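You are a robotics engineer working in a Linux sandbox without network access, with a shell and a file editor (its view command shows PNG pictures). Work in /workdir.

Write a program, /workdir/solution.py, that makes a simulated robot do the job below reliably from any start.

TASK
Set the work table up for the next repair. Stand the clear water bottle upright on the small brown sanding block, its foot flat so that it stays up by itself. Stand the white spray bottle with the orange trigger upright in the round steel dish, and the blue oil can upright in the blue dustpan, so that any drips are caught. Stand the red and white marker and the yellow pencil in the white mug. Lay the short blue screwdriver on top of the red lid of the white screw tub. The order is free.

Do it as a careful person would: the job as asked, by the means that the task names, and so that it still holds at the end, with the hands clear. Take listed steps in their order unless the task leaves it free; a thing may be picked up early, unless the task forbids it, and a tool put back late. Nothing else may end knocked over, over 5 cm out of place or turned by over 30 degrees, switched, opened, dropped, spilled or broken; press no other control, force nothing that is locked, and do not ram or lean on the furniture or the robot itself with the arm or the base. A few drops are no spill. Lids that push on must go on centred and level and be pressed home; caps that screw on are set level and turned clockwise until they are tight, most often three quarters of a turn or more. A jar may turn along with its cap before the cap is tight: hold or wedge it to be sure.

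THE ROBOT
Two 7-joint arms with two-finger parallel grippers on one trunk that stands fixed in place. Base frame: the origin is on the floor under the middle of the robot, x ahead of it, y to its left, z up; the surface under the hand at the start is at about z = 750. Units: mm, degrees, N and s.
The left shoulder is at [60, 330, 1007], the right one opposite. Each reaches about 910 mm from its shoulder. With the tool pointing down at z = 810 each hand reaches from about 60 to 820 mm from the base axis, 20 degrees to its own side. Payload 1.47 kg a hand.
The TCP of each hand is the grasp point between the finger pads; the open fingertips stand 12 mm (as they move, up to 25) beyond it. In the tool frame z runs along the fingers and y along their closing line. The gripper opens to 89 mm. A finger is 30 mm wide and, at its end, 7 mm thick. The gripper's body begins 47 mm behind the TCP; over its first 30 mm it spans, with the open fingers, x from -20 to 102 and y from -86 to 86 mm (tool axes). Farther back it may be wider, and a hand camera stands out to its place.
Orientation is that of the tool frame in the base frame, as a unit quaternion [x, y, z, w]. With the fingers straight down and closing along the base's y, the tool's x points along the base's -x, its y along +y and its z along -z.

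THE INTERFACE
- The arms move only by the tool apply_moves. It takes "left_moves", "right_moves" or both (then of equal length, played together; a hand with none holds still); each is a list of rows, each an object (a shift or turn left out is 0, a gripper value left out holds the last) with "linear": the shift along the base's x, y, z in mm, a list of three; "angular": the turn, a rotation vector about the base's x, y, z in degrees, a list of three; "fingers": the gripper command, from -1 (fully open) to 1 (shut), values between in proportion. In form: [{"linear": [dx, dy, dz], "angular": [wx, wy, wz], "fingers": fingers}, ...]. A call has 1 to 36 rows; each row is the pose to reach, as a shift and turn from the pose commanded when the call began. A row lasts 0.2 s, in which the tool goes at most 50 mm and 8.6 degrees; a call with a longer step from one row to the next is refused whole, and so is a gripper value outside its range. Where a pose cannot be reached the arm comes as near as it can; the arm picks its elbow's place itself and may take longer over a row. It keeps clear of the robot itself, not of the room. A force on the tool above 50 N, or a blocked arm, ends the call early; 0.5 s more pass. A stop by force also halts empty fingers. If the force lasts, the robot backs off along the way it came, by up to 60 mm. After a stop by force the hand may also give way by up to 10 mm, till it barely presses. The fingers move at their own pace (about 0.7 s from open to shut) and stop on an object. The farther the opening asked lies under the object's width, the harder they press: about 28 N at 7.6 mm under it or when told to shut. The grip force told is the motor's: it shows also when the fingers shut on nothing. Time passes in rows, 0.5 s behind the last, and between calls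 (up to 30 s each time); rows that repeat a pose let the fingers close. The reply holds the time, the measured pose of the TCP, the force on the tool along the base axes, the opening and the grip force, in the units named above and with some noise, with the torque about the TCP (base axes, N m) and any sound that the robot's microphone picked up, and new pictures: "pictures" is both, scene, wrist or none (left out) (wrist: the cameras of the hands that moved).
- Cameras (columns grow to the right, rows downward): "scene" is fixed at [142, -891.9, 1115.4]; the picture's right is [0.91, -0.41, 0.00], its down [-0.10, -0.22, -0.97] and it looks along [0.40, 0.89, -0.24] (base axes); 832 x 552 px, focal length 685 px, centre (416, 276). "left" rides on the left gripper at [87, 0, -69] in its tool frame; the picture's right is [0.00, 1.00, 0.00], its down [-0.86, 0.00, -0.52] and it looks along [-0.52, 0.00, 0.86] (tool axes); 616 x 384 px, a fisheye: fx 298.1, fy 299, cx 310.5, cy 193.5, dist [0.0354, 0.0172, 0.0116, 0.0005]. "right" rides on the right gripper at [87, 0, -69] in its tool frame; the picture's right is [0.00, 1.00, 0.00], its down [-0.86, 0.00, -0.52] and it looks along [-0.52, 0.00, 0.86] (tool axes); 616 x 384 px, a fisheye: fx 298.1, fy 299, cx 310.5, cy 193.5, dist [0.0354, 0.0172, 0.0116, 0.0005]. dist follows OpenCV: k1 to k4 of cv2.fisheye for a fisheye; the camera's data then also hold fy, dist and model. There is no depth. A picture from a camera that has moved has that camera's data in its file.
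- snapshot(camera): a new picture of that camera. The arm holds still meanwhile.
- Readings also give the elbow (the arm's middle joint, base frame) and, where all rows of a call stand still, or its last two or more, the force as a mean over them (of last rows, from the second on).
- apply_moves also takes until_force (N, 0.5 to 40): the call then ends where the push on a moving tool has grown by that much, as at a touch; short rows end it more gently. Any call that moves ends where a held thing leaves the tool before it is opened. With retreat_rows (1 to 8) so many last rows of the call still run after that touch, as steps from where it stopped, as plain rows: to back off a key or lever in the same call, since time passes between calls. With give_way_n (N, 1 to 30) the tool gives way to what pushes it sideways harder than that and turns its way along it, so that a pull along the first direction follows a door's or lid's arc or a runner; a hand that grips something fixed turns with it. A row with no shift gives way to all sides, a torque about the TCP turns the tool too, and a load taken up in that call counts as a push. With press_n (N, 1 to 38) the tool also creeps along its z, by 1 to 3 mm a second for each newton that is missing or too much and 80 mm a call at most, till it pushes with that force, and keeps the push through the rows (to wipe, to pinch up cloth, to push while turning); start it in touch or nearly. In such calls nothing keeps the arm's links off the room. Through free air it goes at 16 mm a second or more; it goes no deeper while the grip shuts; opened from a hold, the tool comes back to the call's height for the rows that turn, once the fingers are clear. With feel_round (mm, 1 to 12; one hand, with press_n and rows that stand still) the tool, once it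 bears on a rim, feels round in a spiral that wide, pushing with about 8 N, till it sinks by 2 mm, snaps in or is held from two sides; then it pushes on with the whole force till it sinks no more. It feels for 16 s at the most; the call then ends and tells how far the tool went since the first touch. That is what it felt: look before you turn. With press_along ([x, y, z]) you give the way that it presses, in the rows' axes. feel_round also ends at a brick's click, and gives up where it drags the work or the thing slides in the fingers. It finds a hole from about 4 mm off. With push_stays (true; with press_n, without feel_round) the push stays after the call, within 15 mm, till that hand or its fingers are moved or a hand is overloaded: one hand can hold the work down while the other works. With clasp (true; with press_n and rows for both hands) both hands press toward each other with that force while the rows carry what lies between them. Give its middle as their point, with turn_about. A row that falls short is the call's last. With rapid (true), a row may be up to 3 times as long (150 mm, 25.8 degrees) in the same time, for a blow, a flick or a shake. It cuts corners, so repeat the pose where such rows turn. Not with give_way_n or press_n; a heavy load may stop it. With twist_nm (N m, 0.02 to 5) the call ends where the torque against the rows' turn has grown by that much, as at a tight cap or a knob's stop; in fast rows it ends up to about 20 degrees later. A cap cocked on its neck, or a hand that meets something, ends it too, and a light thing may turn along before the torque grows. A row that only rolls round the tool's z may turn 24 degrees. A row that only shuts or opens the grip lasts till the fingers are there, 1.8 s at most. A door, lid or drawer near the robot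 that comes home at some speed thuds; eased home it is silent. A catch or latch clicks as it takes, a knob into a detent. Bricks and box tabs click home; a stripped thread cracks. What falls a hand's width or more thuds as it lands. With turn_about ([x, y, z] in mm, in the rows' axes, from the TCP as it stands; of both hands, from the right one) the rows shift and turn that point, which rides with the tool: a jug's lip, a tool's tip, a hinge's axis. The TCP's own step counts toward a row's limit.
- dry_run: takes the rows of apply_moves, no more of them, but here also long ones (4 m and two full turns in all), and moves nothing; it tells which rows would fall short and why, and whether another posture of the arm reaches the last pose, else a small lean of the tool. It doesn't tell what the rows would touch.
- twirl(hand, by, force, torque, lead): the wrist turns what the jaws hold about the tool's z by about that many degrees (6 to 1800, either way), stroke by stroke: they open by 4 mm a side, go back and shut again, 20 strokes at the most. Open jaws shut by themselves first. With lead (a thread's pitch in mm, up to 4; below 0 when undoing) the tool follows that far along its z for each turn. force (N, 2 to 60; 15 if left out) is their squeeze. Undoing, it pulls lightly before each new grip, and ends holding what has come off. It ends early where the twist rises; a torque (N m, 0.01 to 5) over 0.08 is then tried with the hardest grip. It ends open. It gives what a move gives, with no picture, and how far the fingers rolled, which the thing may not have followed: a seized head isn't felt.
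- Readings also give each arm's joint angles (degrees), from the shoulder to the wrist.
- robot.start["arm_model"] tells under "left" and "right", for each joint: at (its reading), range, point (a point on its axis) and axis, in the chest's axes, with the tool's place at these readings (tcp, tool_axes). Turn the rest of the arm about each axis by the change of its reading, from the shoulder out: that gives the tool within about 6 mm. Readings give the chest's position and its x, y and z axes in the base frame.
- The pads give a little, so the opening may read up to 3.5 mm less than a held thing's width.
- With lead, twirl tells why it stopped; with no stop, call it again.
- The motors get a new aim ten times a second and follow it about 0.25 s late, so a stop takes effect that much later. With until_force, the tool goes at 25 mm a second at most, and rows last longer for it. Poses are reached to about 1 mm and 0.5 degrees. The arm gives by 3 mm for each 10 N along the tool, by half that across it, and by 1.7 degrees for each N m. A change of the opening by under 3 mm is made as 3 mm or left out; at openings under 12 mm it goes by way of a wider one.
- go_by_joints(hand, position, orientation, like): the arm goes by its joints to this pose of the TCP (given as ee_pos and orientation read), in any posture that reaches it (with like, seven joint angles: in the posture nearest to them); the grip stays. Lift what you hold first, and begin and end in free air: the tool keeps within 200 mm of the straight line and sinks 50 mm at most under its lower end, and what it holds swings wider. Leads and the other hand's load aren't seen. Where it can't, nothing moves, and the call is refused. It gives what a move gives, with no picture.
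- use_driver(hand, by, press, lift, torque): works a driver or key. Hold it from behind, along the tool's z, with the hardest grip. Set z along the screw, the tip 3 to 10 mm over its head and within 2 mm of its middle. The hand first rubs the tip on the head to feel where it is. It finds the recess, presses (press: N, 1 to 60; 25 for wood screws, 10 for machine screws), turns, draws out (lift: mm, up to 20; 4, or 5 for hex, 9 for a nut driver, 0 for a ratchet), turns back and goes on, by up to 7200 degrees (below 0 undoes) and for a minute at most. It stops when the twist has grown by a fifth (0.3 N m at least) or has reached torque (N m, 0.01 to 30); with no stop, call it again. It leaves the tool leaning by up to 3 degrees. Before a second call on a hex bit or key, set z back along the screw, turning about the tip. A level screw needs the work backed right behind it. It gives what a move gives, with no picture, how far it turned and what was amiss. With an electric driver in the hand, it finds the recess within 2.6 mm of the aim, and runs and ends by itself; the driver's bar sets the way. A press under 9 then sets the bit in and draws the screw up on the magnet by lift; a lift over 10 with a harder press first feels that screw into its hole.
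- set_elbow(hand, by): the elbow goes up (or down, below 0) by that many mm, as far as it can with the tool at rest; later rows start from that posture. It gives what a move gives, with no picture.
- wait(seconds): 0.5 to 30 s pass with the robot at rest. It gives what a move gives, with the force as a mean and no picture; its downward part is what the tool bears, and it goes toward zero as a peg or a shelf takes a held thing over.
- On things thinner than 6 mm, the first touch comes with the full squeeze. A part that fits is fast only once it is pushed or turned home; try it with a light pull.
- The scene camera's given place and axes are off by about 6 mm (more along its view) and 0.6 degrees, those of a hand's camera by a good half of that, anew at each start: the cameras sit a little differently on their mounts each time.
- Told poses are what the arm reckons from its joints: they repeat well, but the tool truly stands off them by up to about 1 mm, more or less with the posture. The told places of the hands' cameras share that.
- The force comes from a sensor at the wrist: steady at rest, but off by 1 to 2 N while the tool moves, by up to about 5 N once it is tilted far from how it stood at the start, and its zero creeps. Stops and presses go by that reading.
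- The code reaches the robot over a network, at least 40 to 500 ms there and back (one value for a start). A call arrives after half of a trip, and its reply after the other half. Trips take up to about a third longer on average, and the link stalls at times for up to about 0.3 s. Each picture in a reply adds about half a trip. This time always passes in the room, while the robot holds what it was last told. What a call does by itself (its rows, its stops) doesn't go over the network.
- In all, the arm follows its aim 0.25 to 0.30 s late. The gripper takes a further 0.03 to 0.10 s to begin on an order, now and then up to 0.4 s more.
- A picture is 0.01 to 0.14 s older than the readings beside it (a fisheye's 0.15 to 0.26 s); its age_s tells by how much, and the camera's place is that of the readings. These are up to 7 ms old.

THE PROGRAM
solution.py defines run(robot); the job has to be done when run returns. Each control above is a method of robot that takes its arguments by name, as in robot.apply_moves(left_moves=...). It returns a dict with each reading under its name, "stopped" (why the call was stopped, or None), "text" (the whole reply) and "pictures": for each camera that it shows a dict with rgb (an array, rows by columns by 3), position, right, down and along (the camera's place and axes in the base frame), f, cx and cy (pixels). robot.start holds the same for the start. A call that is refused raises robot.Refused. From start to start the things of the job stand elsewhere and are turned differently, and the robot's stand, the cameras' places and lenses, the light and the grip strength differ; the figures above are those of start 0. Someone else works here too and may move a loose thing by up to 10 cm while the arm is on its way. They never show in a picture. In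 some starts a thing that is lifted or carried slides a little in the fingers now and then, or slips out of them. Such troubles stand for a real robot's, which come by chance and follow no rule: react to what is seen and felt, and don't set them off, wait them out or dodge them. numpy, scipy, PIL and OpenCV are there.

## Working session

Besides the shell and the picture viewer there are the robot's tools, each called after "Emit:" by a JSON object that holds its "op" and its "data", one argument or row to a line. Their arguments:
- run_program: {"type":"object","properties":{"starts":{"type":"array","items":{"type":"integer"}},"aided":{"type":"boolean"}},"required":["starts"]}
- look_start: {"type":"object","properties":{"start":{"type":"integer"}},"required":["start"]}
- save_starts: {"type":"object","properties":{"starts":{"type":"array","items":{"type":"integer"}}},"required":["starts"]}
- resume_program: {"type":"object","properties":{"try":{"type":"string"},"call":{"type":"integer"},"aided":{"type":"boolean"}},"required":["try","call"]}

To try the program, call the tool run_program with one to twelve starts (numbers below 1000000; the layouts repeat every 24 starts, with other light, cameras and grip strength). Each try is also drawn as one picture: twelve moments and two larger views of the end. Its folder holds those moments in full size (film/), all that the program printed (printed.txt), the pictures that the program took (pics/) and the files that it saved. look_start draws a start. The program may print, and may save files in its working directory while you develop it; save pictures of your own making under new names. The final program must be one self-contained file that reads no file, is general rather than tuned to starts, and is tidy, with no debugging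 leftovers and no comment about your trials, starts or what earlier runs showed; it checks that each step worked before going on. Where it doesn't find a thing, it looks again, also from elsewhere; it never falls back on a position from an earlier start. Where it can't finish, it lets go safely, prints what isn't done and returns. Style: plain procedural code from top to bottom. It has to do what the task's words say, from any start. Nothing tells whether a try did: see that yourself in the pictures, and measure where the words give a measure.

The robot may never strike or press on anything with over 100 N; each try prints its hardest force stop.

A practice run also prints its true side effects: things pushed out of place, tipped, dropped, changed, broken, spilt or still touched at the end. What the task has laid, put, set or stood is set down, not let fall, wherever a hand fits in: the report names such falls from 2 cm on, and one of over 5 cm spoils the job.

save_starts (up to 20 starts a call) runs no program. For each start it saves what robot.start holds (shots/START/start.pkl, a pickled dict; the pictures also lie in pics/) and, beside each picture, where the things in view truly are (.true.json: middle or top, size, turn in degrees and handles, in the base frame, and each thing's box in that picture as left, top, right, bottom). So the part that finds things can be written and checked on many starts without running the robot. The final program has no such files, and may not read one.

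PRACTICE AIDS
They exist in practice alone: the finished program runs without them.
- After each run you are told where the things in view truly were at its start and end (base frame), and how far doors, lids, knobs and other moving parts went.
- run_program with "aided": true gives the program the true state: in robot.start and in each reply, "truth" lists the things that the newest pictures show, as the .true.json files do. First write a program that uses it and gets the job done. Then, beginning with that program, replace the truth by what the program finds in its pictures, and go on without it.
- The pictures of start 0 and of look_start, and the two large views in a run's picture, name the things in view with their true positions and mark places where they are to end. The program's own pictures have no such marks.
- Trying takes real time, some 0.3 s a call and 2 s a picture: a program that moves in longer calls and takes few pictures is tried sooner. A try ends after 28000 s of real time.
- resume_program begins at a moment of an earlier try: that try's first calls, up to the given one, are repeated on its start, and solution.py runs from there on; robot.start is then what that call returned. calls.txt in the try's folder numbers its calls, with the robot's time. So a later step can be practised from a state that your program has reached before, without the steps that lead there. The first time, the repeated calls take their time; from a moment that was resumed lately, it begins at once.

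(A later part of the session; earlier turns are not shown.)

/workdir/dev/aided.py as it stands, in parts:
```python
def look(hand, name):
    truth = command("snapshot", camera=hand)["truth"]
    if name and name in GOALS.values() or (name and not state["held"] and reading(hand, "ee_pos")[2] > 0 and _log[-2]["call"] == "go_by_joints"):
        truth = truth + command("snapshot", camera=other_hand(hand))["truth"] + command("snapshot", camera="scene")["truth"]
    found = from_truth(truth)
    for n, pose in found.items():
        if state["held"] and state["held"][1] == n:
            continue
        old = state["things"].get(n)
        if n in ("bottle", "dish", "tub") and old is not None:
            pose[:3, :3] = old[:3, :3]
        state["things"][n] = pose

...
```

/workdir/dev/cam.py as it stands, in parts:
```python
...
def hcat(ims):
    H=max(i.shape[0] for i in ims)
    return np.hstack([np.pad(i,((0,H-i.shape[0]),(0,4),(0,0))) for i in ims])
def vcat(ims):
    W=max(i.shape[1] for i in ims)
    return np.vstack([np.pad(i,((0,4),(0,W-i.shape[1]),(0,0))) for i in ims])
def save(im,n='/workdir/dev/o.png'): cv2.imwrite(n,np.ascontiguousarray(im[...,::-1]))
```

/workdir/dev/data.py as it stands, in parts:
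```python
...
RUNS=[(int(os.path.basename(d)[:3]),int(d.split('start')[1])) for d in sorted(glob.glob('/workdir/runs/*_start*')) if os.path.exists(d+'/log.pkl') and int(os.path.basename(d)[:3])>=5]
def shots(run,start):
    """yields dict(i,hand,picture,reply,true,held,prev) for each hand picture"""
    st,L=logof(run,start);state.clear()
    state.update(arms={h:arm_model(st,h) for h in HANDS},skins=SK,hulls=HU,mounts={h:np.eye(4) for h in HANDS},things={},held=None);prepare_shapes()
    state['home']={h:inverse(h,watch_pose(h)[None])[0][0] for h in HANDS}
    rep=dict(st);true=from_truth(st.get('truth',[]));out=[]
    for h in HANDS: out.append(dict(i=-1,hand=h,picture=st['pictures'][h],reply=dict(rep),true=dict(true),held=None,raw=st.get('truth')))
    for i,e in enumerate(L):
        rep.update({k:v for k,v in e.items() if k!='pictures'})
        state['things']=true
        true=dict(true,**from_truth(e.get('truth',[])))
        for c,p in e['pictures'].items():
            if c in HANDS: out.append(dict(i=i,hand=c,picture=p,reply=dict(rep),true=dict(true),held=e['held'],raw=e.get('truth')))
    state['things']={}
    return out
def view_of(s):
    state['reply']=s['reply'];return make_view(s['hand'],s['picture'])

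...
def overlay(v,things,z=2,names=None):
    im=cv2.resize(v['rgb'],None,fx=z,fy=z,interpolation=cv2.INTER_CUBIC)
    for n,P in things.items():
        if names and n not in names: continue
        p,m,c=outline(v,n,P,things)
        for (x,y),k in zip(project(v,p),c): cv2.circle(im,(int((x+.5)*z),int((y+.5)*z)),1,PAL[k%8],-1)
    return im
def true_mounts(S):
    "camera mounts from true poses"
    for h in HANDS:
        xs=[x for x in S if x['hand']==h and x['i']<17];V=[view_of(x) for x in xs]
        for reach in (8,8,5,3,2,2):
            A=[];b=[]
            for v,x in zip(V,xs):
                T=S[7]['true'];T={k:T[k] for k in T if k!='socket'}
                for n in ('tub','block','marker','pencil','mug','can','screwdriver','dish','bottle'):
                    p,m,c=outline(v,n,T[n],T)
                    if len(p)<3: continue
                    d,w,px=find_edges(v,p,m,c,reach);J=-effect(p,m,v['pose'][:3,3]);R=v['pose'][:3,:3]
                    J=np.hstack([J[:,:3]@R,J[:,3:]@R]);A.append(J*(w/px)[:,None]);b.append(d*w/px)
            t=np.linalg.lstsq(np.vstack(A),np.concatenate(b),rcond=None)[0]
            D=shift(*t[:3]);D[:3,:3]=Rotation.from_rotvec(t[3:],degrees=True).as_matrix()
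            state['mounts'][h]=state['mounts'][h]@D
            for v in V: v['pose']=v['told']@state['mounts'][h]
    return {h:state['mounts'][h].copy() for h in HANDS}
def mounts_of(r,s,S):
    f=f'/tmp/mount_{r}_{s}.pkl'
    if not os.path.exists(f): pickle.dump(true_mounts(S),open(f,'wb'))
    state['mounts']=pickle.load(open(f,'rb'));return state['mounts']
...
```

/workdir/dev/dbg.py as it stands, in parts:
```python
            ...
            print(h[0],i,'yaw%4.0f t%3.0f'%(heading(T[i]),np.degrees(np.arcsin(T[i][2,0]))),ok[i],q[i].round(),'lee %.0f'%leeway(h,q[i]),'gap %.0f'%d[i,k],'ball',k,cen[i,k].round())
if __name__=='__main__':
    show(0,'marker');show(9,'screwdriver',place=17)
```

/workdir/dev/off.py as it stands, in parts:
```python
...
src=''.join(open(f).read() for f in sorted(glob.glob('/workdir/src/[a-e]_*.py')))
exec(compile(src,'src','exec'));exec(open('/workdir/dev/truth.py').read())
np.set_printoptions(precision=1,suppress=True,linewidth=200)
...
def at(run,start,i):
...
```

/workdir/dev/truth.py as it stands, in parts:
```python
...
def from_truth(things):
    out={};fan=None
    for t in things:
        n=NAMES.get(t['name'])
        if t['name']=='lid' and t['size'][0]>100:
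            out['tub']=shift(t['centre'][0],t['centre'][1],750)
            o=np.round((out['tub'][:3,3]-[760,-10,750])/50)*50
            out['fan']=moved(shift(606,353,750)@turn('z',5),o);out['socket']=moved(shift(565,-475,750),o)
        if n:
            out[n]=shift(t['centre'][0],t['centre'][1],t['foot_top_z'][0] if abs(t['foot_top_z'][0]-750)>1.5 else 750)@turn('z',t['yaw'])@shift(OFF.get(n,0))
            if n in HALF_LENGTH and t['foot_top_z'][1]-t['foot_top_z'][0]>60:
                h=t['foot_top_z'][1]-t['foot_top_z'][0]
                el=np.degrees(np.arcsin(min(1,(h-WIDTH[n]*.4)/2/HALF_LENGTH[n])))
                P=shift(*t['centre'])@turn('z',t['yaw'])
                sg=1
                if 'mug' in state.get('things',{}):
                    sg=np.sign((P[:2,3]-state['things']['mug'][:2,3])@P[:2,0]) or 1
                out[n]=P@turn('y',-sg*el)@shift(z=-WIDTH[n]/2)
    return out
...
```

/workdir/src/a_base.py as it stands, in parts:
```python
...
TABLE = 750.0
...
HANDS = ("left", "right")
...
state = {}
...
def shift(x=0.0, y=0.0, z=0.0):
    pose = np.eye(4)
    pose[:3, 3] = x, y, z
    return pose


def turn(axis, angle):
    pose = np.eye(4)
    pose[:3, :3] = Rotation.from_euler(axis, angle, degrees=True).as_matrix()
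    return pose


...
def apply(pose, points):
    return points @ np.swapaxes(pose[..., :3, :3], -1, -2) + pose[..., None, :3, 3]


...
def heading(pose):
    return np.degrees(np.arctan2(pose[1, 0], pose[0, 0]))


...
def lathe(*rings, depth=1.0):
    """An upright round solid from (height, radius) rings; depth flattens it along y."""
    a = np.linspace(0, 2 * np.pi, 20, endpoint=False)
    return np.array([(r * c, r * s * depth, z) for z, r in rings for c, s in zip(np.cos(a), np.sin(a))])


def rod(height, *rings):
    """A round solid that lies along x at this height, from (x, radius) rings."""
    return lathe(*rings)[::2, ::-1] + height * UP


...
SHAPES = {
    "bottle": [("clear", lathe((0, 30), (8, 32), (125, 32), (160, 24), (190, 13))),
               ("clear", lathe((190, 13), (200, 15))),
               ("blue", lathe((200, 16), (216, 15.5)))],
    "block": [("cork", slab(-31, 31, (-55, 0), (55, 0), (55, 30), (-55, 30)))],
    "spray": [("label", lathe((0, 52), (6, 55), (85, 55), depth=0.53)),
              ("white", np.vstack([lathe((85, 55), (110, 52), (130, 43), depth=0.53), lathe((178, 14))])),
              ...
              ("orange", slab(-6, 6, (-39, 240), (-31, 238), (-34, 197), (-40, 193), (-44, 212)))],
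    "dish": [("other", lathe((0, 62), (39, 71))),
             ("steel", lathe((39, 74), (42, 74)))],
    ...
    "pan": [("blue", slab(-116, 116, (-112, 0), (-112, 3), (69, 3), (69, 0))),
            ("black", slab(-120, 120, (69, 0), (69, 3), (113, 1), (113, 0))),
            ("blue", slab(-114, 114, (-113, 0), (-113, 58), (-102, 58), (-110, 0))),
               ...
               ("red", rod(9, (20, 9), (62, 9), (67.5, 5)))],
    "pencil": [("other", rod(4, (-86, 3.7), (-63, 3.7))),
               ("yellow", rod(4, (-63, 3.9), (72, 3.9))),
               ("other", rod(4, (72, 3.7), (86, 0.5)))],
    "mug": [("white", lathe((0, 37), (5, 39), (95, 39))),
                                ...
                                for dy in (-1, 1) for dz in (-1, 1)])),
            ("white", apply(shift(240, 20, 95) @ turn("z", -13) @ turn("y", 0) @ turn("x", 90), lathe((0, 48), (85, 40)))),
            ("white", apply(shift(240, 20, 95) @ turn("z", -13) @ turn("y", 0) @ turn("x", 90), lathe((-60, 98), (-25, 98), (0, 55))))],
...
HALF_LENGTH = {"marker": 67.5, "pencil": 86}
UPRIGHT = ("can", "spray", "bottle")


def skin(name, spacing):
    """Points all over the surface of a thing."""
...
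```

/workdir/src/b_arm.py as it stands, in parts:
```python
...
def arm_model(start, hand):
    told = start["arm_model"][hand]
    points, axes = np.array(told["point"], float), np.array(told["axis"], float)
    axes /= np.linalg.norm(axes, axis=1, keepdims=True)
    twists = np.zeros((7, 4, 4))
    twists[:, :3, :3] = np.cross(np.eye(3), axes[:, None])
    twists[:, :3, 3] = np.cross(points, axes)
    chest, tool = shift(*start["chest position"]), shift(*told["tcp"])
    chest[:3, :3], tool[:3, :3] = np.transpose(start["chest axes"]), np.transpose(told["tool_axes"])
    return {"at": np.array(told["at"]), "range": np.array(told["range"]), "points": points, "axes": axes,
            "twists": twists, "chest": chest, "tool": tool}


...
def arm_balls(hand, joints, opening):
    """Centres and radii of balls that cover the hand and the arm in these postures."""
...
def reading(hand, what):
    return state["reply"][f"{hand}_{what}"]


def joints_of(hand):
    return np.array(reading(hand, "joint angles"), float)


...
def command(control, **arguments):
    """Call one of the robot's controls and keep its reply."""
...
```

View /workdir/dev/o.png

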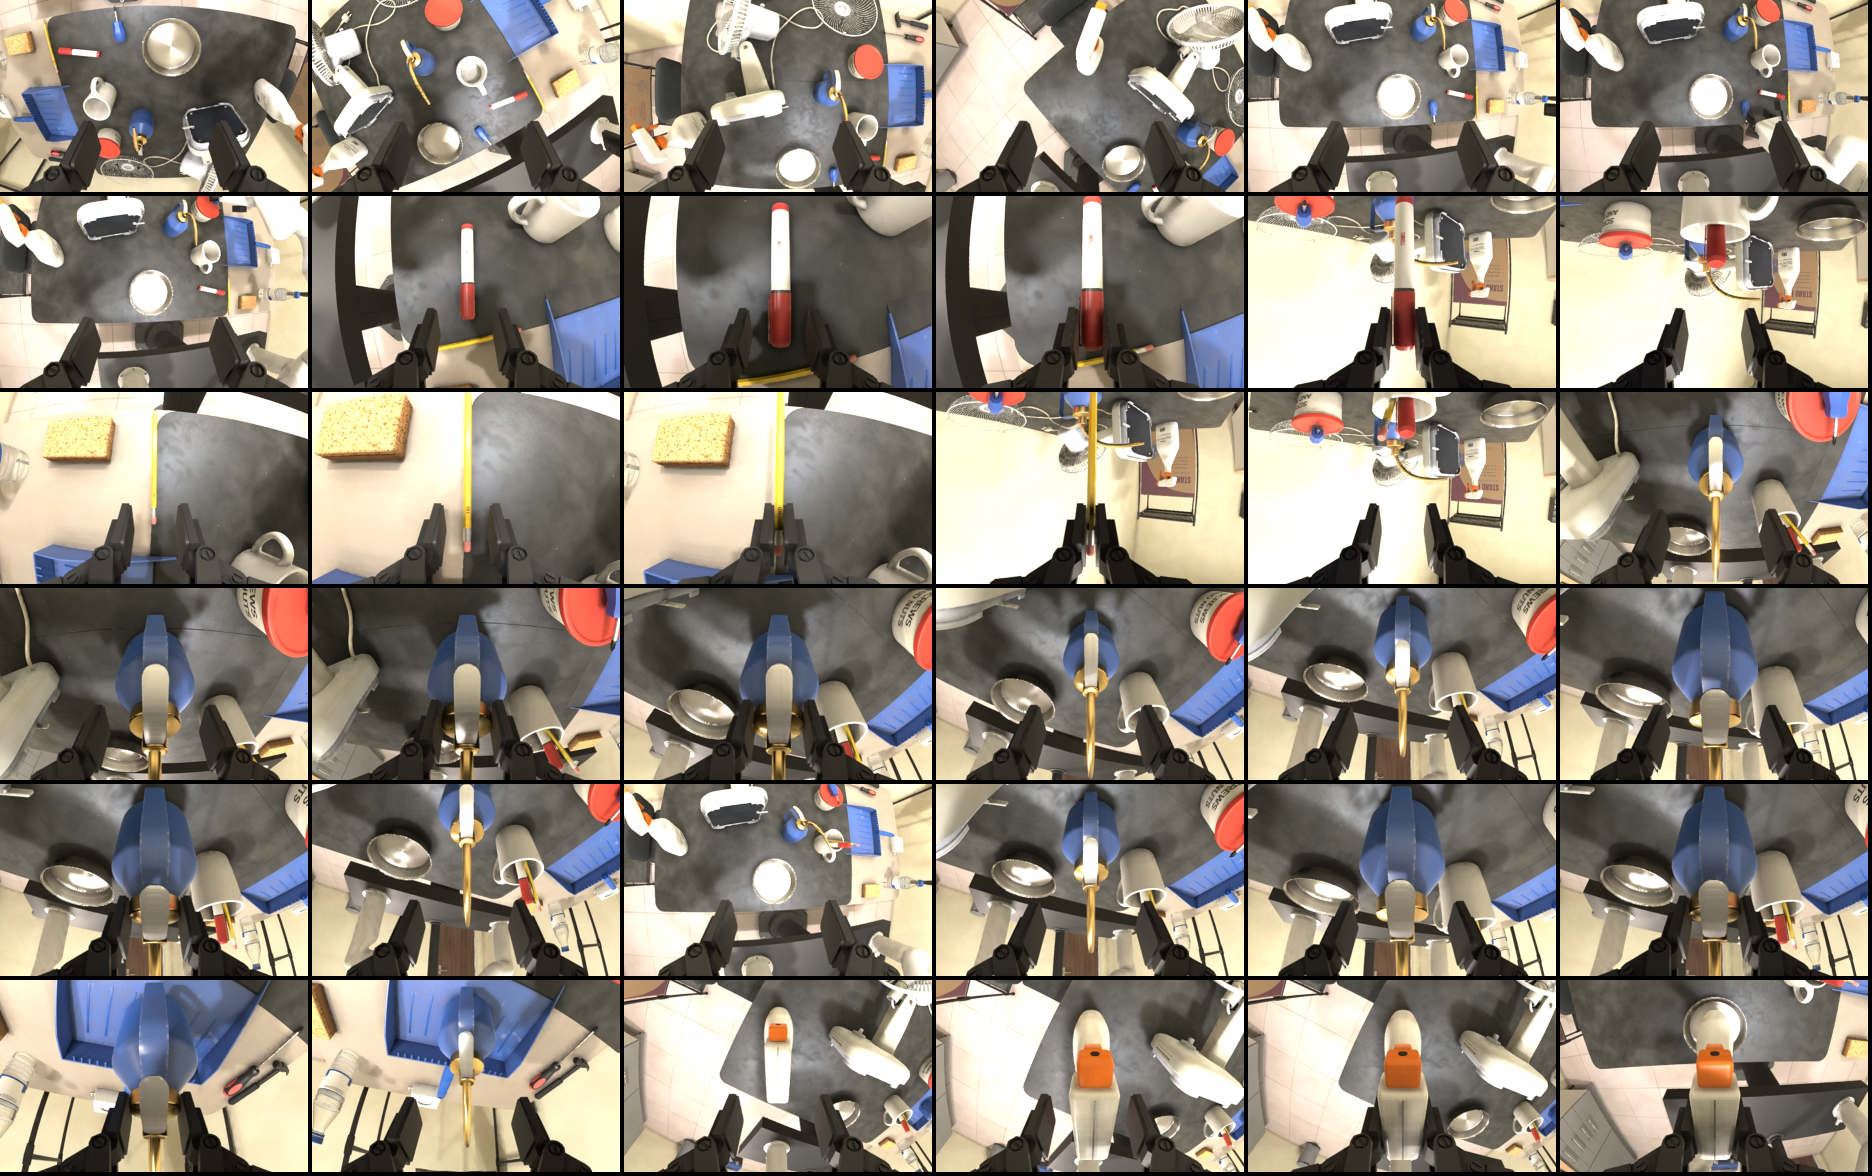

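```bash
cd /workdir; cat > src/c_see.py <<'E'
# ---------------------------------------------------------------- pictures

# The middle and half width of the hue of each strong colour, and the saturation from which it counts in full.
HUES = {"blue": (223, 12, 0.38), "red": (2, 10, 0.4), "orange": (21, 9, 0.55), "cork": (34, 10, 0.34),
        "brass": (40, 9, 0.38), "yellow": (51, 9, 0.36)}
COLOURS = (*HUES, "white", "clear")
# How far a pose may give, as shifts along and turns about the base axes (a camera's own axes for its mount).
SLIDING = (40, 40, 0, 0, 0, 40)
MOUNT_PLAY = (2.3, 2.3, 5.5, 0.3, 0.3, 0.3)


def ramp(values, low, high):
    return np.clip((values - low) / (high - low), 0, 1)


def colour_maps(rgb):
    """The picture's smoothed logarithm, and for each colour how well each pixel matches it."""
    picture = cv2.GaussianBlur(rgb.astype(np.float32), (0, 0), 0.7) + 4
    tints = np.log(picture) - np.log(picture).mean(-1, keepdims=True)
    greys = (np.abs(tints).max(-1) < 0.25) & (picture.min(-1) > 30) & (picture.max(-1) < 245)
    cast = np.median(tints[greys], 0) * ramp(picture.max(-1, keepdims=True), 262, 240)
    hue, saturation, value = cv2.split(cv2.cvtColor(picture / np.exp(cast), cv2.COLOR_RGB2HSV))
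    maps = [ramp(np.abs((hue - middle + 180) % 360 - 180), half + 7, half) * ramp(saturation, full - 0.17, full)
            * ramp(value, 22, 42) for middle, half, full in HUES.values()]
    pale = ramp(saturation, 0.38, 0.24) * ramp(np.log(value / np.percentile(value, 97)), -1.9, 0.1)
    return np.log(picture + 12), np.array([*maps, pale, pale], np.float32)


def project(view, points):
    """The pixels on which points in the base frame appear."""
    x, y, z = np.moveaxis(((points - view["pose"][:3, 3]) @ view["pose"][:3, :3]).astype(np.float32), -1, 0)
    off_axis = np.hypot(x, y) + 1e-9
    angle = np.minimum(np.arctan2(off_axis, z), 1.3)
    scale = angle * np.polyval(np.float32([*view["dist"][::-1], 1]), angle ** 2) / off_axis
    return np.stack([view["cx"] + view["f"] * x * scale, view["cy"] + view["fy"] * y * scale], -1).astype(np.float32)


def sample(image, pixels):
    return cv2.remap(image, pixels, None, cv2.INTER_LINEAR)


def arms_mask(view):
    """Zero where the robot's own arms may cover the picture, one elsewhere."""
    mask = np.ones(view["rgb"].shape[:2], np.float32)
    ring = lathe((0, 1))[:, :2]
    for hand in HANDS:
        for centre, radius in zip(*arm_balls(hand, joints_of(hand), reading(hand, "opening"))):
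            ray = centre - view["pose"][:3, 3]
            if ray @ view["pose"][:3, 2] > radius + 4:
                disc = centre + (radius + 1) * ring @ np.linalg.svd(ray[None])[2][1:]
                cv2.fillConvexPoly(mask, project(view, disc).astype(np.int32), 0)
    return mask


def make_view(hand, picture):
    told = shift(*picture["position"])
    told[:3, :3] = np.transpose([picture["right"], picture["down"], picture["along"]])
    view = dict(picture, hand=hand, told=told, pose=told @ state["mounts"][hand])
    view["open"] = arms_mask(view)
    view["logs"], view["maps"] = colour_maps(picture["rgb"])
    return view


def snap(*hands):
    return [make_view(hand, command("snapshot", camera=hand)["pictures"][hand]) for hand in hands]


# ---------------------------------------------------------------- fitting the models

def prepare_shapes():
    corners = {name: np.vstack([part for _, part in parts]) for name, parts in SHAPES.items()}
    middles = {name: (points.min(0) + points.max(0))[None] / 2 for name, points in corners.items()}
    state["corners"], state["middles"] = corners, middles
    state["radii"] = {name: np.linalg.norm(corners[name] - middles[name], axis=1).max() for name in SHAPES}
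    state["planes"] = {name: [np.unique(ConvexHull(part).equations.round(4), axis=0) for _, part in parts]
                       for name, parts in SHAPES.items()}


def middle_of(name, pose):
    return apply(pose, state["middles"][name])[0]


def silhouette(part, eye, spacing):
    """Points along the outline of a convex part as seen from the eye, and their outward normals."""
    toward = part.mean(0) - eye
    across = np.cross(toward, (0.48, 0.6, 0.64))
    flat = (part - eye) @ np.array([across, np.cross(toward, across) / np.linalg.norm(toward), toward]).T
    flat = (flat[:, :2] / np.maximum(flat[:, 2:], 1)).astype(np.float32)
    corners = part[cv2.convexHull(flat, returnPoints=False)[:, 0]]
    edges = np.roll(corners, -1, 0) - corners
    normals = np.cross(edges, corners - eye)
    sizes = np.linalg.norm(normals, axis=1) + 1e-9
    ends = np.cumsum(sizes / np.sum((corners + edges / 2 - eye) ** 2, 1))
    marks = np.arange(min(spacing, ends[-1]) / 2, ends[-1], spacing)
    side = np.searchsorted(ends, marks)
    share = 1 - (ends[side] - marks) / np.diff(ends, prepend=0)[side]
    return corners[side] + share[:, None] * edges[side], (normals / sizes[:, None])[side]


def entry(planes, eye, points):
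    """How far along the rays from the eye to the points each enters a convex part; infinite where it misses."""
    slope = (points - eye) @ planes[:, :3].T + 1e-12
    shares = -(planes[:, :3] @ eye + planes[:, 3]) / slope
    first, last = np.where(slope < 0, shares, 0).max(1), np.where(slope > 0, shares, np.inf).min(1)
    return np.where(first < last, first, np.inf)


def outline(view, name, pose):
    """The edges that a thing in this pose would show: points, outward normals and the index of each one's colour."""
    eye = view["pose"][:3, 3]
    spacing = np.clip(state["radii"][name] / np.linalg.norm(middle_of(name, pose) - eye) / 14, 0.008, 0.025)
    pieces = [(*silhouette(apply(pose, part), eye, spacing), COLOURS.index(colour))
              for colour, part in SHAPES[name] if colour in COLOURS]
    points, normals = (np.vstack([piece[i] for piece in pieces]) for i in (0, 1))
    colours = np.concatenate([[colour] * len(spots) for spots, _, colour in pieces])
    ranges = np.linalg.norm(points - eye, axis=1, keepdims=True)
    beside = points + normals * ranges * 2 / view["f"]
    keep = sample(view["open"], project(view, beside[None]))[0] > 0.99
    for other, place in {**state["things"], name: pose}.items():
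        toward = middle_of(other, place) - eye
        aside = toward @ toward - ((points - eye) @ toward / ranges[:, 0]) ** 2
        near = np.flatnonzero(keep & (aside < state["radii"][other] ** 2))
        if len(near):
            local = apply(np.linalg.inv(place), np.vstack([eye, beside[near]]))
            for (colour, _), planes in zip(SHAPES[other], state["planes"][other]):
                alike = np.array(COLOURS)[colours[near]] == colour
                keep[near] &= entry(planes, local[0], local[1:]) >= np.where(alike, np.inf, 1)
    return points[keep], normals[keep], colours[keep]


def find_edges(view, points, normals, colours, reach):
    """How many mm along its normal the picture's edge lies from each point, how clear it is, and a pixel's size there."""
    pixel = np.linalg.norm(points - view["pose"][:3, 3], axis=1) / view["f"]
    width = np.maximum(reach / pixel, 1.5)
    half = int(min(2 * width.max(), 40)) + 3
    steps = np.arange(-half, half + 1.0)
    pixels = project(view, points[:, None] + (pixel[:, None] * steps)[..., None] * normals[:, None])
    logs, match = sample(view["logs"], pixels), np.zeros(pixels.shape[:2], np.float32)
    for colour in np.unique(colours):
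        match[colours == colour] = sample(view["maps"][colour], pixels[colours == colour])
    contrast = np.linalg.norm(logs[:, 3:-1] - logs[:, 1:-3], axis=2) * (sample(view["open"], pixels[:, 4:]) > 0.99)
    inside, outside, steps = match[:, :-4], match[:, 4:], steps[2:-2]
    pale = ramp(inside, 0.25, 0.5) * np.where((inside > outside) | (colours == COLOURS.index("clear"))[:, None], 1, 0.4)
    fits = np.where(colours[:, None] < len(HUES), inside * (1 - outside), pale)
    peaks = steps[((fits * contrast) ** 2 * np.exp(-(steps / width[:, None]) ** 2 / 2)).argmax(1)]
    close = np.abs(steps - peaks[:, None]) < 2.5
    weights = close * contrast ** 2 + 1e-9
    offsets = (weights * steps).sum(1) / weights.sum(1)
    clarity = ramp((fits * ramp(contrast, 0.05, 0.3) * close).max(1), 0.1, 0.5) * np.exp(-(offsets / width) ** 2 / 4)
    return offsets * pixel, clarity, pixel


def nudge(pose, twist, centre):
    """The pose after a small shift and a small turn about a centre."""
    change = shift(*(centre + twist[:3]))
    change[:3, :3] = Rotation.from_rotvec(twist[3:], degrees=True).as_matrix()
    return change @ shift(*-centre) @ pose


def equations(view, name, pose, reach):
    """Weighted rows that tell how a thing's pose and the camera's mount should change, with their right-hand side."""
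    points, normals, colours = outline(view, name, pose)
    if len(points) < 4:
        return np.zeros((0, 13))
    offsets, clarity, pixel = find_edges(view, points, normals, colours, reach)
    eye, axes = view["pose"][:3, 3], view["pose"][:3, :3]
    rows = np.column_stack([normals, np.radians(np.cross(points - middle_of(name, pose), normals)),
                            -normals @ axes, -np.radians(np.cross(points - eye, normals)) @ axes, offsets])
    weights = clarity * np.where(colours < len(HUES), 1, 0.6) / (0.7 + 0.7 * pixel) * min(1, 40 / len(points)) ** 0.5
    return rows * weights[:, None]


def refine(views, name, pose, reaches, play=SLIDING):
    """Draw a thing's outline onto the edges in the pictures, looking for them within ever shorter reaches."""
    given = np.zeros(6)
    for reach in reaches:
        rows = np.vstack([equations(view, name, pose, reach) for view in views])
        effect = rows[:, :6] * play
        step = np.linalg.solve(effect.T @ effect + np.eye(6), effect.T @ rows[:, 12] - given)
        pose, given = nudge(pose, step * play, middle_of(name, pose)), given + step
    return pose


def calibrate(views):
    """Fit the mounts of both cameras together with the poses of all things."""
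    names = [name for name in state["things"] if name not in CLUTTER]
    play = np.concatenate([MOUNT_PLAY] * 2 + [SLIDING] * len(names))
    given = np.zeros(len(play))
    for reach in (5, 4, 3, 2, 2):
        blocks = []
        for view in views:
            for i, name in enumerate(names):
                rows = equations(view, name, state["things"][name], reach)
                block = np.zeros((len(rows), len(names) + 2, 6))
                block[:, i + 2], block[:, HANDS.index(view["hand"])] = rows[:, :6], rows[:, 6:12]
                blocks.append(np.column_stack([block.reshape(-1, len(play)) * play, rows[:, 12]]))
        effect, misses = np.vstack(blocks)[:, :-1], np.vstack(blocks)[:, -1]
        step = np.linalg.solve(effect.T @ effect + np.eye(len(play)), effect.T @ misses - given)
        given, twists = given + step, (step * play).reshape(-1, 6)
        for hand, twist in zip(HANDS, twists):
            state["mounts"][hand] = state["mounts"][hand] @ nudge(np.eye(4), twist, np.zeros(3))
        for name, twist in zip(names, twists[2:]):
            state["things"][name] = nudge(state["things"][name], twist, middle_of(name, state["things"][name]))
        for view in views:
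            view["pose"] = view["told"] @ state["mounts"][view["hand"]]


def support(views, name, pose, reach=2.0):
    """What share of a thing's outline the pictures bear out, each colour by itself, and how many points are in view."""
    found, expected = np.zeros((2, len(COLOURS)))
    for view in views:
        points, normals, colours = outline(view, name, pose)
        if len(points):
            np.add.at(found, colours, find_edges(view, points, normals, colours, reach)[1])
            np.add.at(expected, colours, 1)
    weights = np.sqrt(expected) * np.where(np.arange(len(COLOURS)) < len(HUES), 1, 0.5)
    return weights @ (found / (expected + 3)) / (weights.sum() + 1), expected.sum()


# ---------------------------------------------------------------- searching

def plan_view(views, colour, grid):
    """How well a colour fits at each point of a level grid, by the pictures that look down on it."""
    total, seen = 0, 0.02
    for view in views:
        pixels, rays = project(view, grid), (grid - view["pose"][:3, 3]).astype(np.float32)
        weight = sample(view["open"], pixels) * (rays[..., 2] ** 2 / np.sum(rays ** 2, -1)) ** 2
        total, seen = total + weight * sample(view["maps"][COLOURS.index(colour)], pixels), seen + weight
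    return total / seen


def guesses(views, name, rest, area, count):
    """The likeliest poses within an area for a thing that rests in a given way, from its outline as seen from above."""
    cell = 4.0
    xs, ys = np.arange(*area[0], cell), np.arange(*area[1], cell)
    layers = {}
    for colour, part in SHAPES[name]:
        if colour in COLOURS[:-1]:
            part = apply(rest, part)
            layers.setdefault((colour, round(part[:, 2].mean() / 25)), []).append(part)
    yaws = range(0, 360, 360 if name in ROUND and rest[2, 2] > 0.9 else 10)
    scores = np.zeros((len(yaws), len(ys), len(xs)), np.float32)
    for (colour, _), parts in layers.items():
        plan = plan_view(views, colour, np.stack(np.meshgrid(xs, ys, np.vstack(parts)[:, 2].mean()), -1)[:, :, 0])
        half = int(np.linalg.norm(np.vstack(parts)[:, :2], axis=1).max() / cell) + 5
        for i, yaw in enumerate(yaws):
            inside = np.zeros((2 * half + 1, 2 * half + 1), np.uint8)
            for part in parts:
                corners = np.round(apply(turn("z", yaw), part)[:, :2] / cell + half).astype(np.int32)
                cv2.fillConvexPoly(inside, cv2.convexHull(corners), 1)
            around = cv2.dilate(inside, np.ones((7, 7))) - inside
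            kernel = (inside / inside.sum() - around / around.sum()) * np.sqrt(around.sum())
            scores[i] += cv2.filter2D(plan, -1, kernel.astype(np.float32), borderType=cv2.BORDER_REPLICATE)
    peaks = np.argwhere(scores == ndimage.maximum_filter(scores, (5, 7, 7), mode=("wrap", "nearest", "nearest")))
    peaks = peaks[np.argsort(-scores[tuple(peaks.T)])[:count]]
    return [shift(xs[k], ys[j]) @ turn("z", yaws[i]) @ rest for i, j, k in peaks]


def best_of(views, name, poses, play=SLIDING, reach=2.0):
    """Refine the most promising of these poses and return the support for the best, and that pose."""
    poses = sorted(poses, key=lambda pose: -support(views, name, pose, 6)[0])[:4]
    poses = [refine(views, name, pose, (9, 6, 4, 3), play) for pose in poses]
    return max(((support(views, name, pose, reach)[0], pose) for pose in poses), key=lambda pair: pair[0])


E
python - <<'E'
s=open('/workdir/src/a_base.py').read()
s=s.replace('"steel"','"white"').replace('("label", lathe((0, 52)','("white", lathe((0, 52)').replace('("label",','("other",').replace('("black",','("other",')
s=s.replace('''    "pencil": [("other", rod(4, (-86, 3.7), (-63, 3.7))),
               ("yellow", rod(4, (-63, 3.9), (72, 3.9))),
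               ("other", rod(4, (72, 3.7), (86, 0.5)))],''','''    "pencil": [("other", rod(4, (-86, 3), (-67.5, 3))),
               ("yellow", rod(4, (-67.5, 3.9), (67.5, 3.9))),
               ("other", rod(4, (67.5, 3), (86, 3)))],''')
s=s.replace('''UPRIGHT = ("can", "spray", "bottle")''','''UPRIGHT = ("can", "spray", "bottle")
ROUND = ("bottle", "dish", "tub")
# Things that are no part of the job but stand in the way.
CLUTTER = ("fan", "socket")''')
s=s.replace("shift(240, 20, 95)","shift(262, 0, 100)")
open('/workdir/src/a_base.py','w').write(s)
s=open('/workdir/dev/truth.py').read()
s=s.replace("shift(565,-475,750)","shift(620,-520,750)")
open('/workdir/dev/truth.py','w').write(s)
s=open('/workdir/dev/data.py').read()
s=s.replace("p,m,c=outline(v,n,P,things)","state['things']=things;p,m,c=outline(v,n,P)").replace("p,m,c=outline(v,n,T[n],T)","state['things']=T;p,m,c=outline(v,n,T[n])")
s=s.replace("J=-effect(p,m,v['pose'][:3,3])","J=-np.hstack([m,np.radians(np.cross(p-v['pose'][:3,3],m))])")
s+='''
def err(n,P,T):
    d=(P-T)[:3,3];a=(heading(P)-heading(T)+180)%360-180
    if n in('pencil','block'): a=(a+90)%180-90
    if n in ROUND: a=0
    if n=='socket': a=(a+45)%90-45
    return np.hypot(*d[:2]),a
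'''
open('/workdir/dev/data.py','w').write(s)
E
cat > dev/tsurvey.py <<'E'
from data import *
ORDER=('tub','pan','block','can','marker','pencil','screwdriver','bottle','fan','spray','mug','dish','socket')
runs=[x for x in RUNS if len(sys.argv)<2 or str(x[1]) in sys.argv[1:]]
for r,s in runs:
    S=shots(r,s);M=mounts_of(r,s,S);state['mounts']={h:np.eye(4) for h in HANDS};state['things']={}
    xs=[x for x in S if x['i']<(18 if r>6 else 15)];T=xs[-1]['true'];t=time.time();V=[view_of(x) for x in xs];out=[]
    for n in ORDER:
        sc,P=best_of(V,n,guesses(V,n,shift(z=TABLE),((200,900),(-600,760)),10),reach=4);state['things'][n]=P
    calibrate(V)
    for n in ORDER:
        d,a=err(n,state['things'][n],T[n]);out.append('%s %.0f/%.0f %.2f'%(n[:3],d,a,support(V,n,state['things'][n])[0]))
    print(s,' '.join(out),*[(np.linalg.inv(M[h])@state['mounts'][h])[:3,3] for h in HANDS],'%.0fs'%(time.time()-t),flush=True)
E
cd dev; rm /tmp/mount_*; export OMP_NUM_THREADS=1; (python tsurvey.py 0 1 2 3 4 5 6 8 9 > /tmp/a.txt 2>&1 &  python tsurvey.py $(seq 10 19) > /tmp/b.txt 2>&1; wait); cat /tmp/a.txt /tmp/b.txt
```

```text
2 tub 0/0 0.88 pan 12/1 0.63 blo 1/-0 0.82 can 1/-0 0.77 mar 1/-1 0.88 pen 6/-0 0.85 scr 5/0 0.82 bot 1/0 0.69 fan 4/3 0.52 spr 42/-73 0.20 mug 0/-0 0.81 dis 1/0 0.80 soc 117/-14 0.11 [-0.1 -0.7 -0.5] [0.1 0.6 0.1] 29s
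0 tub 1/0 0.87 pan 10/-0 0.66 blo 1/-0 0.80 can 1/-0 0.70 mar 1/-0 0.77 pen 4/0 0.86 scr 4/-0 0.81 bot 1/0 0.73 fan 12/-3 0.38 spr 3/1 0.66 mug 1/0 0.81 dis 2/0 0.75 soc 990/0 0.31 [ 0.1  0.1 -0.7] [-0.6 -0.8 -0.8] 29s
1 tub 0/0 0.89 pan 11/0 0.68 blo 2/-0 0.85 can 2/-1 0.82 mar 1/0 0.84 pen 6/0 0.93 scr 4/-0 0.82 bot 1/0 0.72 fan 5/4 0.52 spr 2/-0 0.64 mug 0/0 0.84 dis 2/0 0.80 soc 127/15 0.25 [ 0.4 -0.4 -0.4] [-1.3  1.3 -0.3] 29s
3 tub 2/0 0.91 pan 12/-0 0.72 blo 1/-0 0.84 can 3/-0 0.80 mar 1/-1 0.82 pen 4/0 0.91 scr 7/1 0.82 bot 0/0 0.69 fan 6/-3 0.38 spr 66/94 0.30 mug 0/-0 0.82 dis 2/0 0.79 soc 894/-28 0.35 [-0.5  2.2 -0.7] [ 0.4  1.3 -0. ] 29s
4 tub 1/0 0.92 pan 11/-0 0.72 blo 2/-0 0.87 can 1/-0 0.79 mar 1/-0 0.85 pen 6/0 0.92 scr 4/-1 0.81 bot 1/0 0.70 fan 5/4 0.47 spr 2/-1 0.59 mug 0/-0 0.82 dis 2/0 0.79 soc 889/-0 0.45 [ 0.   2.6 -0.4] [-1.1  1.   0.2] 29s
5 tub 0/0 0.92 pan 10/0 0.64 blo 1/-0 0.84 can 2/0 0.77 mar 1/-1 0.87 pen 6/0 0.92 scr 6/1 0.81 bot 1/0 0.71 fan 10/-2 0.40 spr 4/-0 0.62 mug 0/-0 0.84 dis 1/0 0.81 soc 637/-43 0.17 [ 0.   0.3 -0.1] [-1.3 -0.2 -1.1] 30s
6 tub 1/0 0.91 pan 10/0 0.68 blo 1/-0 0.83 can 2/1 0.71 mar 2/-0 0.81 pen 6/0 0.89 scr 7/0 0.80 bot 1/0 0.71 fan 4/3 0.50 spr 1/2 0.63 mug 1/-0 0.83 dis 0/0 0.79 soc 190/-5 0.17 [ 0.4 -0.9 -0.8] [-1.7  0.3 -0.8] 28s
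8 tub 1/0 0.88 pan 10/-0 0.73 blo 2/0 0.82 can 2/0 0.75 mar 1/-0 0.86 pen 6/-0 0.85 scr 5/-0 0.80 bot 1/0 0.75 fan 3/-3 0.44 spr 4/2 0.67 mug 1/1 0.81 dis 1/0 0.79 soc 549/-31 0.43 [-1.  -0.9 -0.5] [-1.3 -1.2  0.4] 33s
9 tub 1/0 0.90 pan 11/-0 0.76 blo 2/-0 0.86 can 2/-0 0.80 mar 1/0 0.87 pen 6/-0 0.89 scr 5/1 0.78 bot 2/0 0.76 fan 6/5 0.51 spr 4/3 0.66 mug 0/-0 0.82 dis 1/0 0.78 soc 523/-30 0.40 [-0.9 -0.6 -1.6] [ 0.5 -1.8  0.5] 33s
10 tub 0/0 0.91 pan 16/1 0.62 blo 1/0 0.86 can 1/-0 0.81 mar 1/0 0.85 pen 6/0 0.91 scr 4/1 0.82 bot 1/0 0.78 fan 9/5 0.43 spr 3/3 0.66 mug 1/0 0.84 dis 1/0 0.81 soc 370/-6 0.33 [-0.4 -0.5 -1.2] [-0.6 -1.2 -0.2] 32s
11 tub 1/0 0.91 pan 12/-0 0.63 blo 1/-0 0.82 can 1/0 0.78 mar 1/-0 0.88 pen 5/-0 0.90 scr 5/-0 0.83 bot 1/0 0.79 fan 3/-2 0.45 spr 3/2 0.66 mug 0/-1 0.83 dis 1/0 0.79 soc 971/41 0.31 [ 0.3 -0.6 -1. ] [-1.  -0.2 -0.2] 32s
12 tub 1/0 0.90 pan 8/-0 0.67 blo 1/-0 0.83 can 3/-1 0.77 mar 1/-0 0.84 pen 5/0 0.93 scr 5/0 0.79 bot 2/0 0.76 fan 8/-2 0.45 spr 1/1 0.60 mug 2/-0 0.83 dis 2/0 0.79 soc 611/-7 0.28 [-1.  -0.8 -0.7] [-2.8  1.4 -2.5] 32s
13 tub 2/0 0.90 pan 10/0 0.70 blo 1/-0 0.85 can 2/-0 0.76 mar 1/-1 0.84 pen 5/1 0.86 scr 561/-153 0.63 bot 0/0 0.67 fan 1/-2 0.47 spr 3/-1 0.61 mug 2/0 0.80 dis 3/0 0.79 soc 11/2 0.62 [ 0.6  0.6 -1.3] [-0.8  0.8  0.7] 32s
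14 tub 0/0 0.92 pan 17/0 0.61 blo 1/-0 0.75 can 2/-0 0.76 mar 1/0 0.84 pen 6/-1 0.83 scr 3/0 0.83 bot 1/0 0.74 fan 6/-3 0.43 spr 4/-4 0.58 mug 0/0 0.82 dis 1/0 0.81 soc 385/1 0.34 [-0.6  1.6 -1.3] [-0.5 -0.6 -0.2] 32s
15 tub 1/0 0.91 pan 11/-0 0.76 blo 2/-0 0.82 can 3/-0 0.79 mar 0/-1 0.86 pen 8/0 0.84 scr 3/-0 0.80 bot 1/0 0.74 fan 10/4 0.46 spr 2/2 0.69 mug 1/0 0.84 dis 2/0 0.81 soc 954/19 0.44 [-0.7 -1.5 -1.4] [-0.4 -0.2  0.9] 34s
16 tub 1/0 0.91 pan 10/-0 0.73 blo 1/-0 0.86 can 2/-0 0.78 mar 1/0 0.87 pen 4/-0 0.86 scr 5/-0 0.82 bot 1/0 0.76 fan 8/-3 0.42 spr 1/2 0.54 mug 1/-0 0.82 dis 1/0 0.81 soc 1116/4 0.36 [-1.   1.4 -0.5] [-1.1 -0.5 -1.1] 33s
17 tub 3/0 0.92 pan 11/-1 0.72 blo 1/-0 0.85 can 2/-1 0.76 mar 1/-1 0.80 pen 6/0 0.91 scr 5/-1 0.80 bot 1/0 0.72 fan 4/-2 0.48 spr 4/3 0.60 mug 1/-1 0.82 dis 3/0 0.79 soc 315/-4 0.21 [-0.4  1.9 -1.2] [ 0.8  0.1 -0. ] 31s
18 tub 1/0 0.92 pan 12/-0 0.75 blo 1/-0 0.82 can 1/-0 0.78 mar 2/-0 0.82 pen 7/-0 0.91 scr 6/1 0.83 bot 1/0 0.75 fan 7/-2 0.47 spr 2/-0 0.59 mug 1/0 0.82 dis 2/0 0.76 soc 519/-27 0.41 [ 0.  -0.8 -2. ] [-0.3 -0.4  0.6] 34s
19 tub 1/0 0.92 pan 13/0 0.61 blo 2/-0 0.85 can 1/-0 0.76 mar 2/-1 0.89 pen 7/0 0.85 scr 6/0 0.80 bot 1/0 0.74 fan 7/-3 0.44 spr 1/-2 0.60 mug 1/-0 0.84 dis 2/0 0.82 soc 628/5 0.22 [-1.   0.3  1. ] [-1.1  1.9 -1.9] 30s
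```

```bash
cd /workdir/dev; cat > zoom.py <<'E'
from data import *
def crops(name,runs,count,size=470,near=True,pick=None):
    out=[]
    for r,s in runs:
        S=shots(r,s);mounts_of(r,s,S);c=[]
        for x in S:
            if name not in x['true'] or abs(x['true'][name][2,2])<.99 or (x['held'] and x['held'][1]==name): continue
            pic=x['picture'];P=middle_of(name,x['true'][name]);d=P-pic['position'];D=np.linalg.norm(d)
            if d@pic['along']/D<.72 or abs(d@pic['down']/D)>.42: continue
            c.append((D,x))
        c.sort(key=lambda a:a[0])
        for D,x in ([c[k] for k in pick if k<len(c)] if pick else c[:count]):
            v=view_of(x);T={k:P for k,P in x['true'].items() if k!='socket'};state['things']=T
            uv=project(v,apply(T[name],state['corners'][name]));lo,hi=uv.min(0),uv.max(0);m=(lo+hi)/2;w=(hi-lo).max()*1.15+6;z=size/w
            im=cv2.warpAffine(v['rgb'],np.array([[z,0,size/2-m[0]*z],[0,z,size/2-m[1]*z]]),(size,size),flags=cv2.INTER_CUBIC)
            p,n,cc=outline(v,name,T[name])
            for q in (project(v,p)-m)*z+size/2: cv2.circle(im,(int(q[0]),int(q[1])),1,(0,255,0),-1)
            cv2.putText(im,'%d/%d %.0f'%(s,x['i'],D),(3,14),0,.5,(255,255,0),1);out.append(im)
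    return out
if __name__=='__main__':
    rows=[]
    for a in sys.argv[1:]:
        n,ss,pk=a.split(':');rows.append(hcat(crops(n,[x for x in RUNS if str(x[1]) in ss.split(',')],2,pick=[int(k) for k in pk.split(',')])[:4]))
    save(vcat(rows))
E
python zoom.py pan:13,10:2,6 screwdriver:13,10:0,2 pencil:13,10:0,1 spray:13,10:2,6
```

```text
(no output)
```

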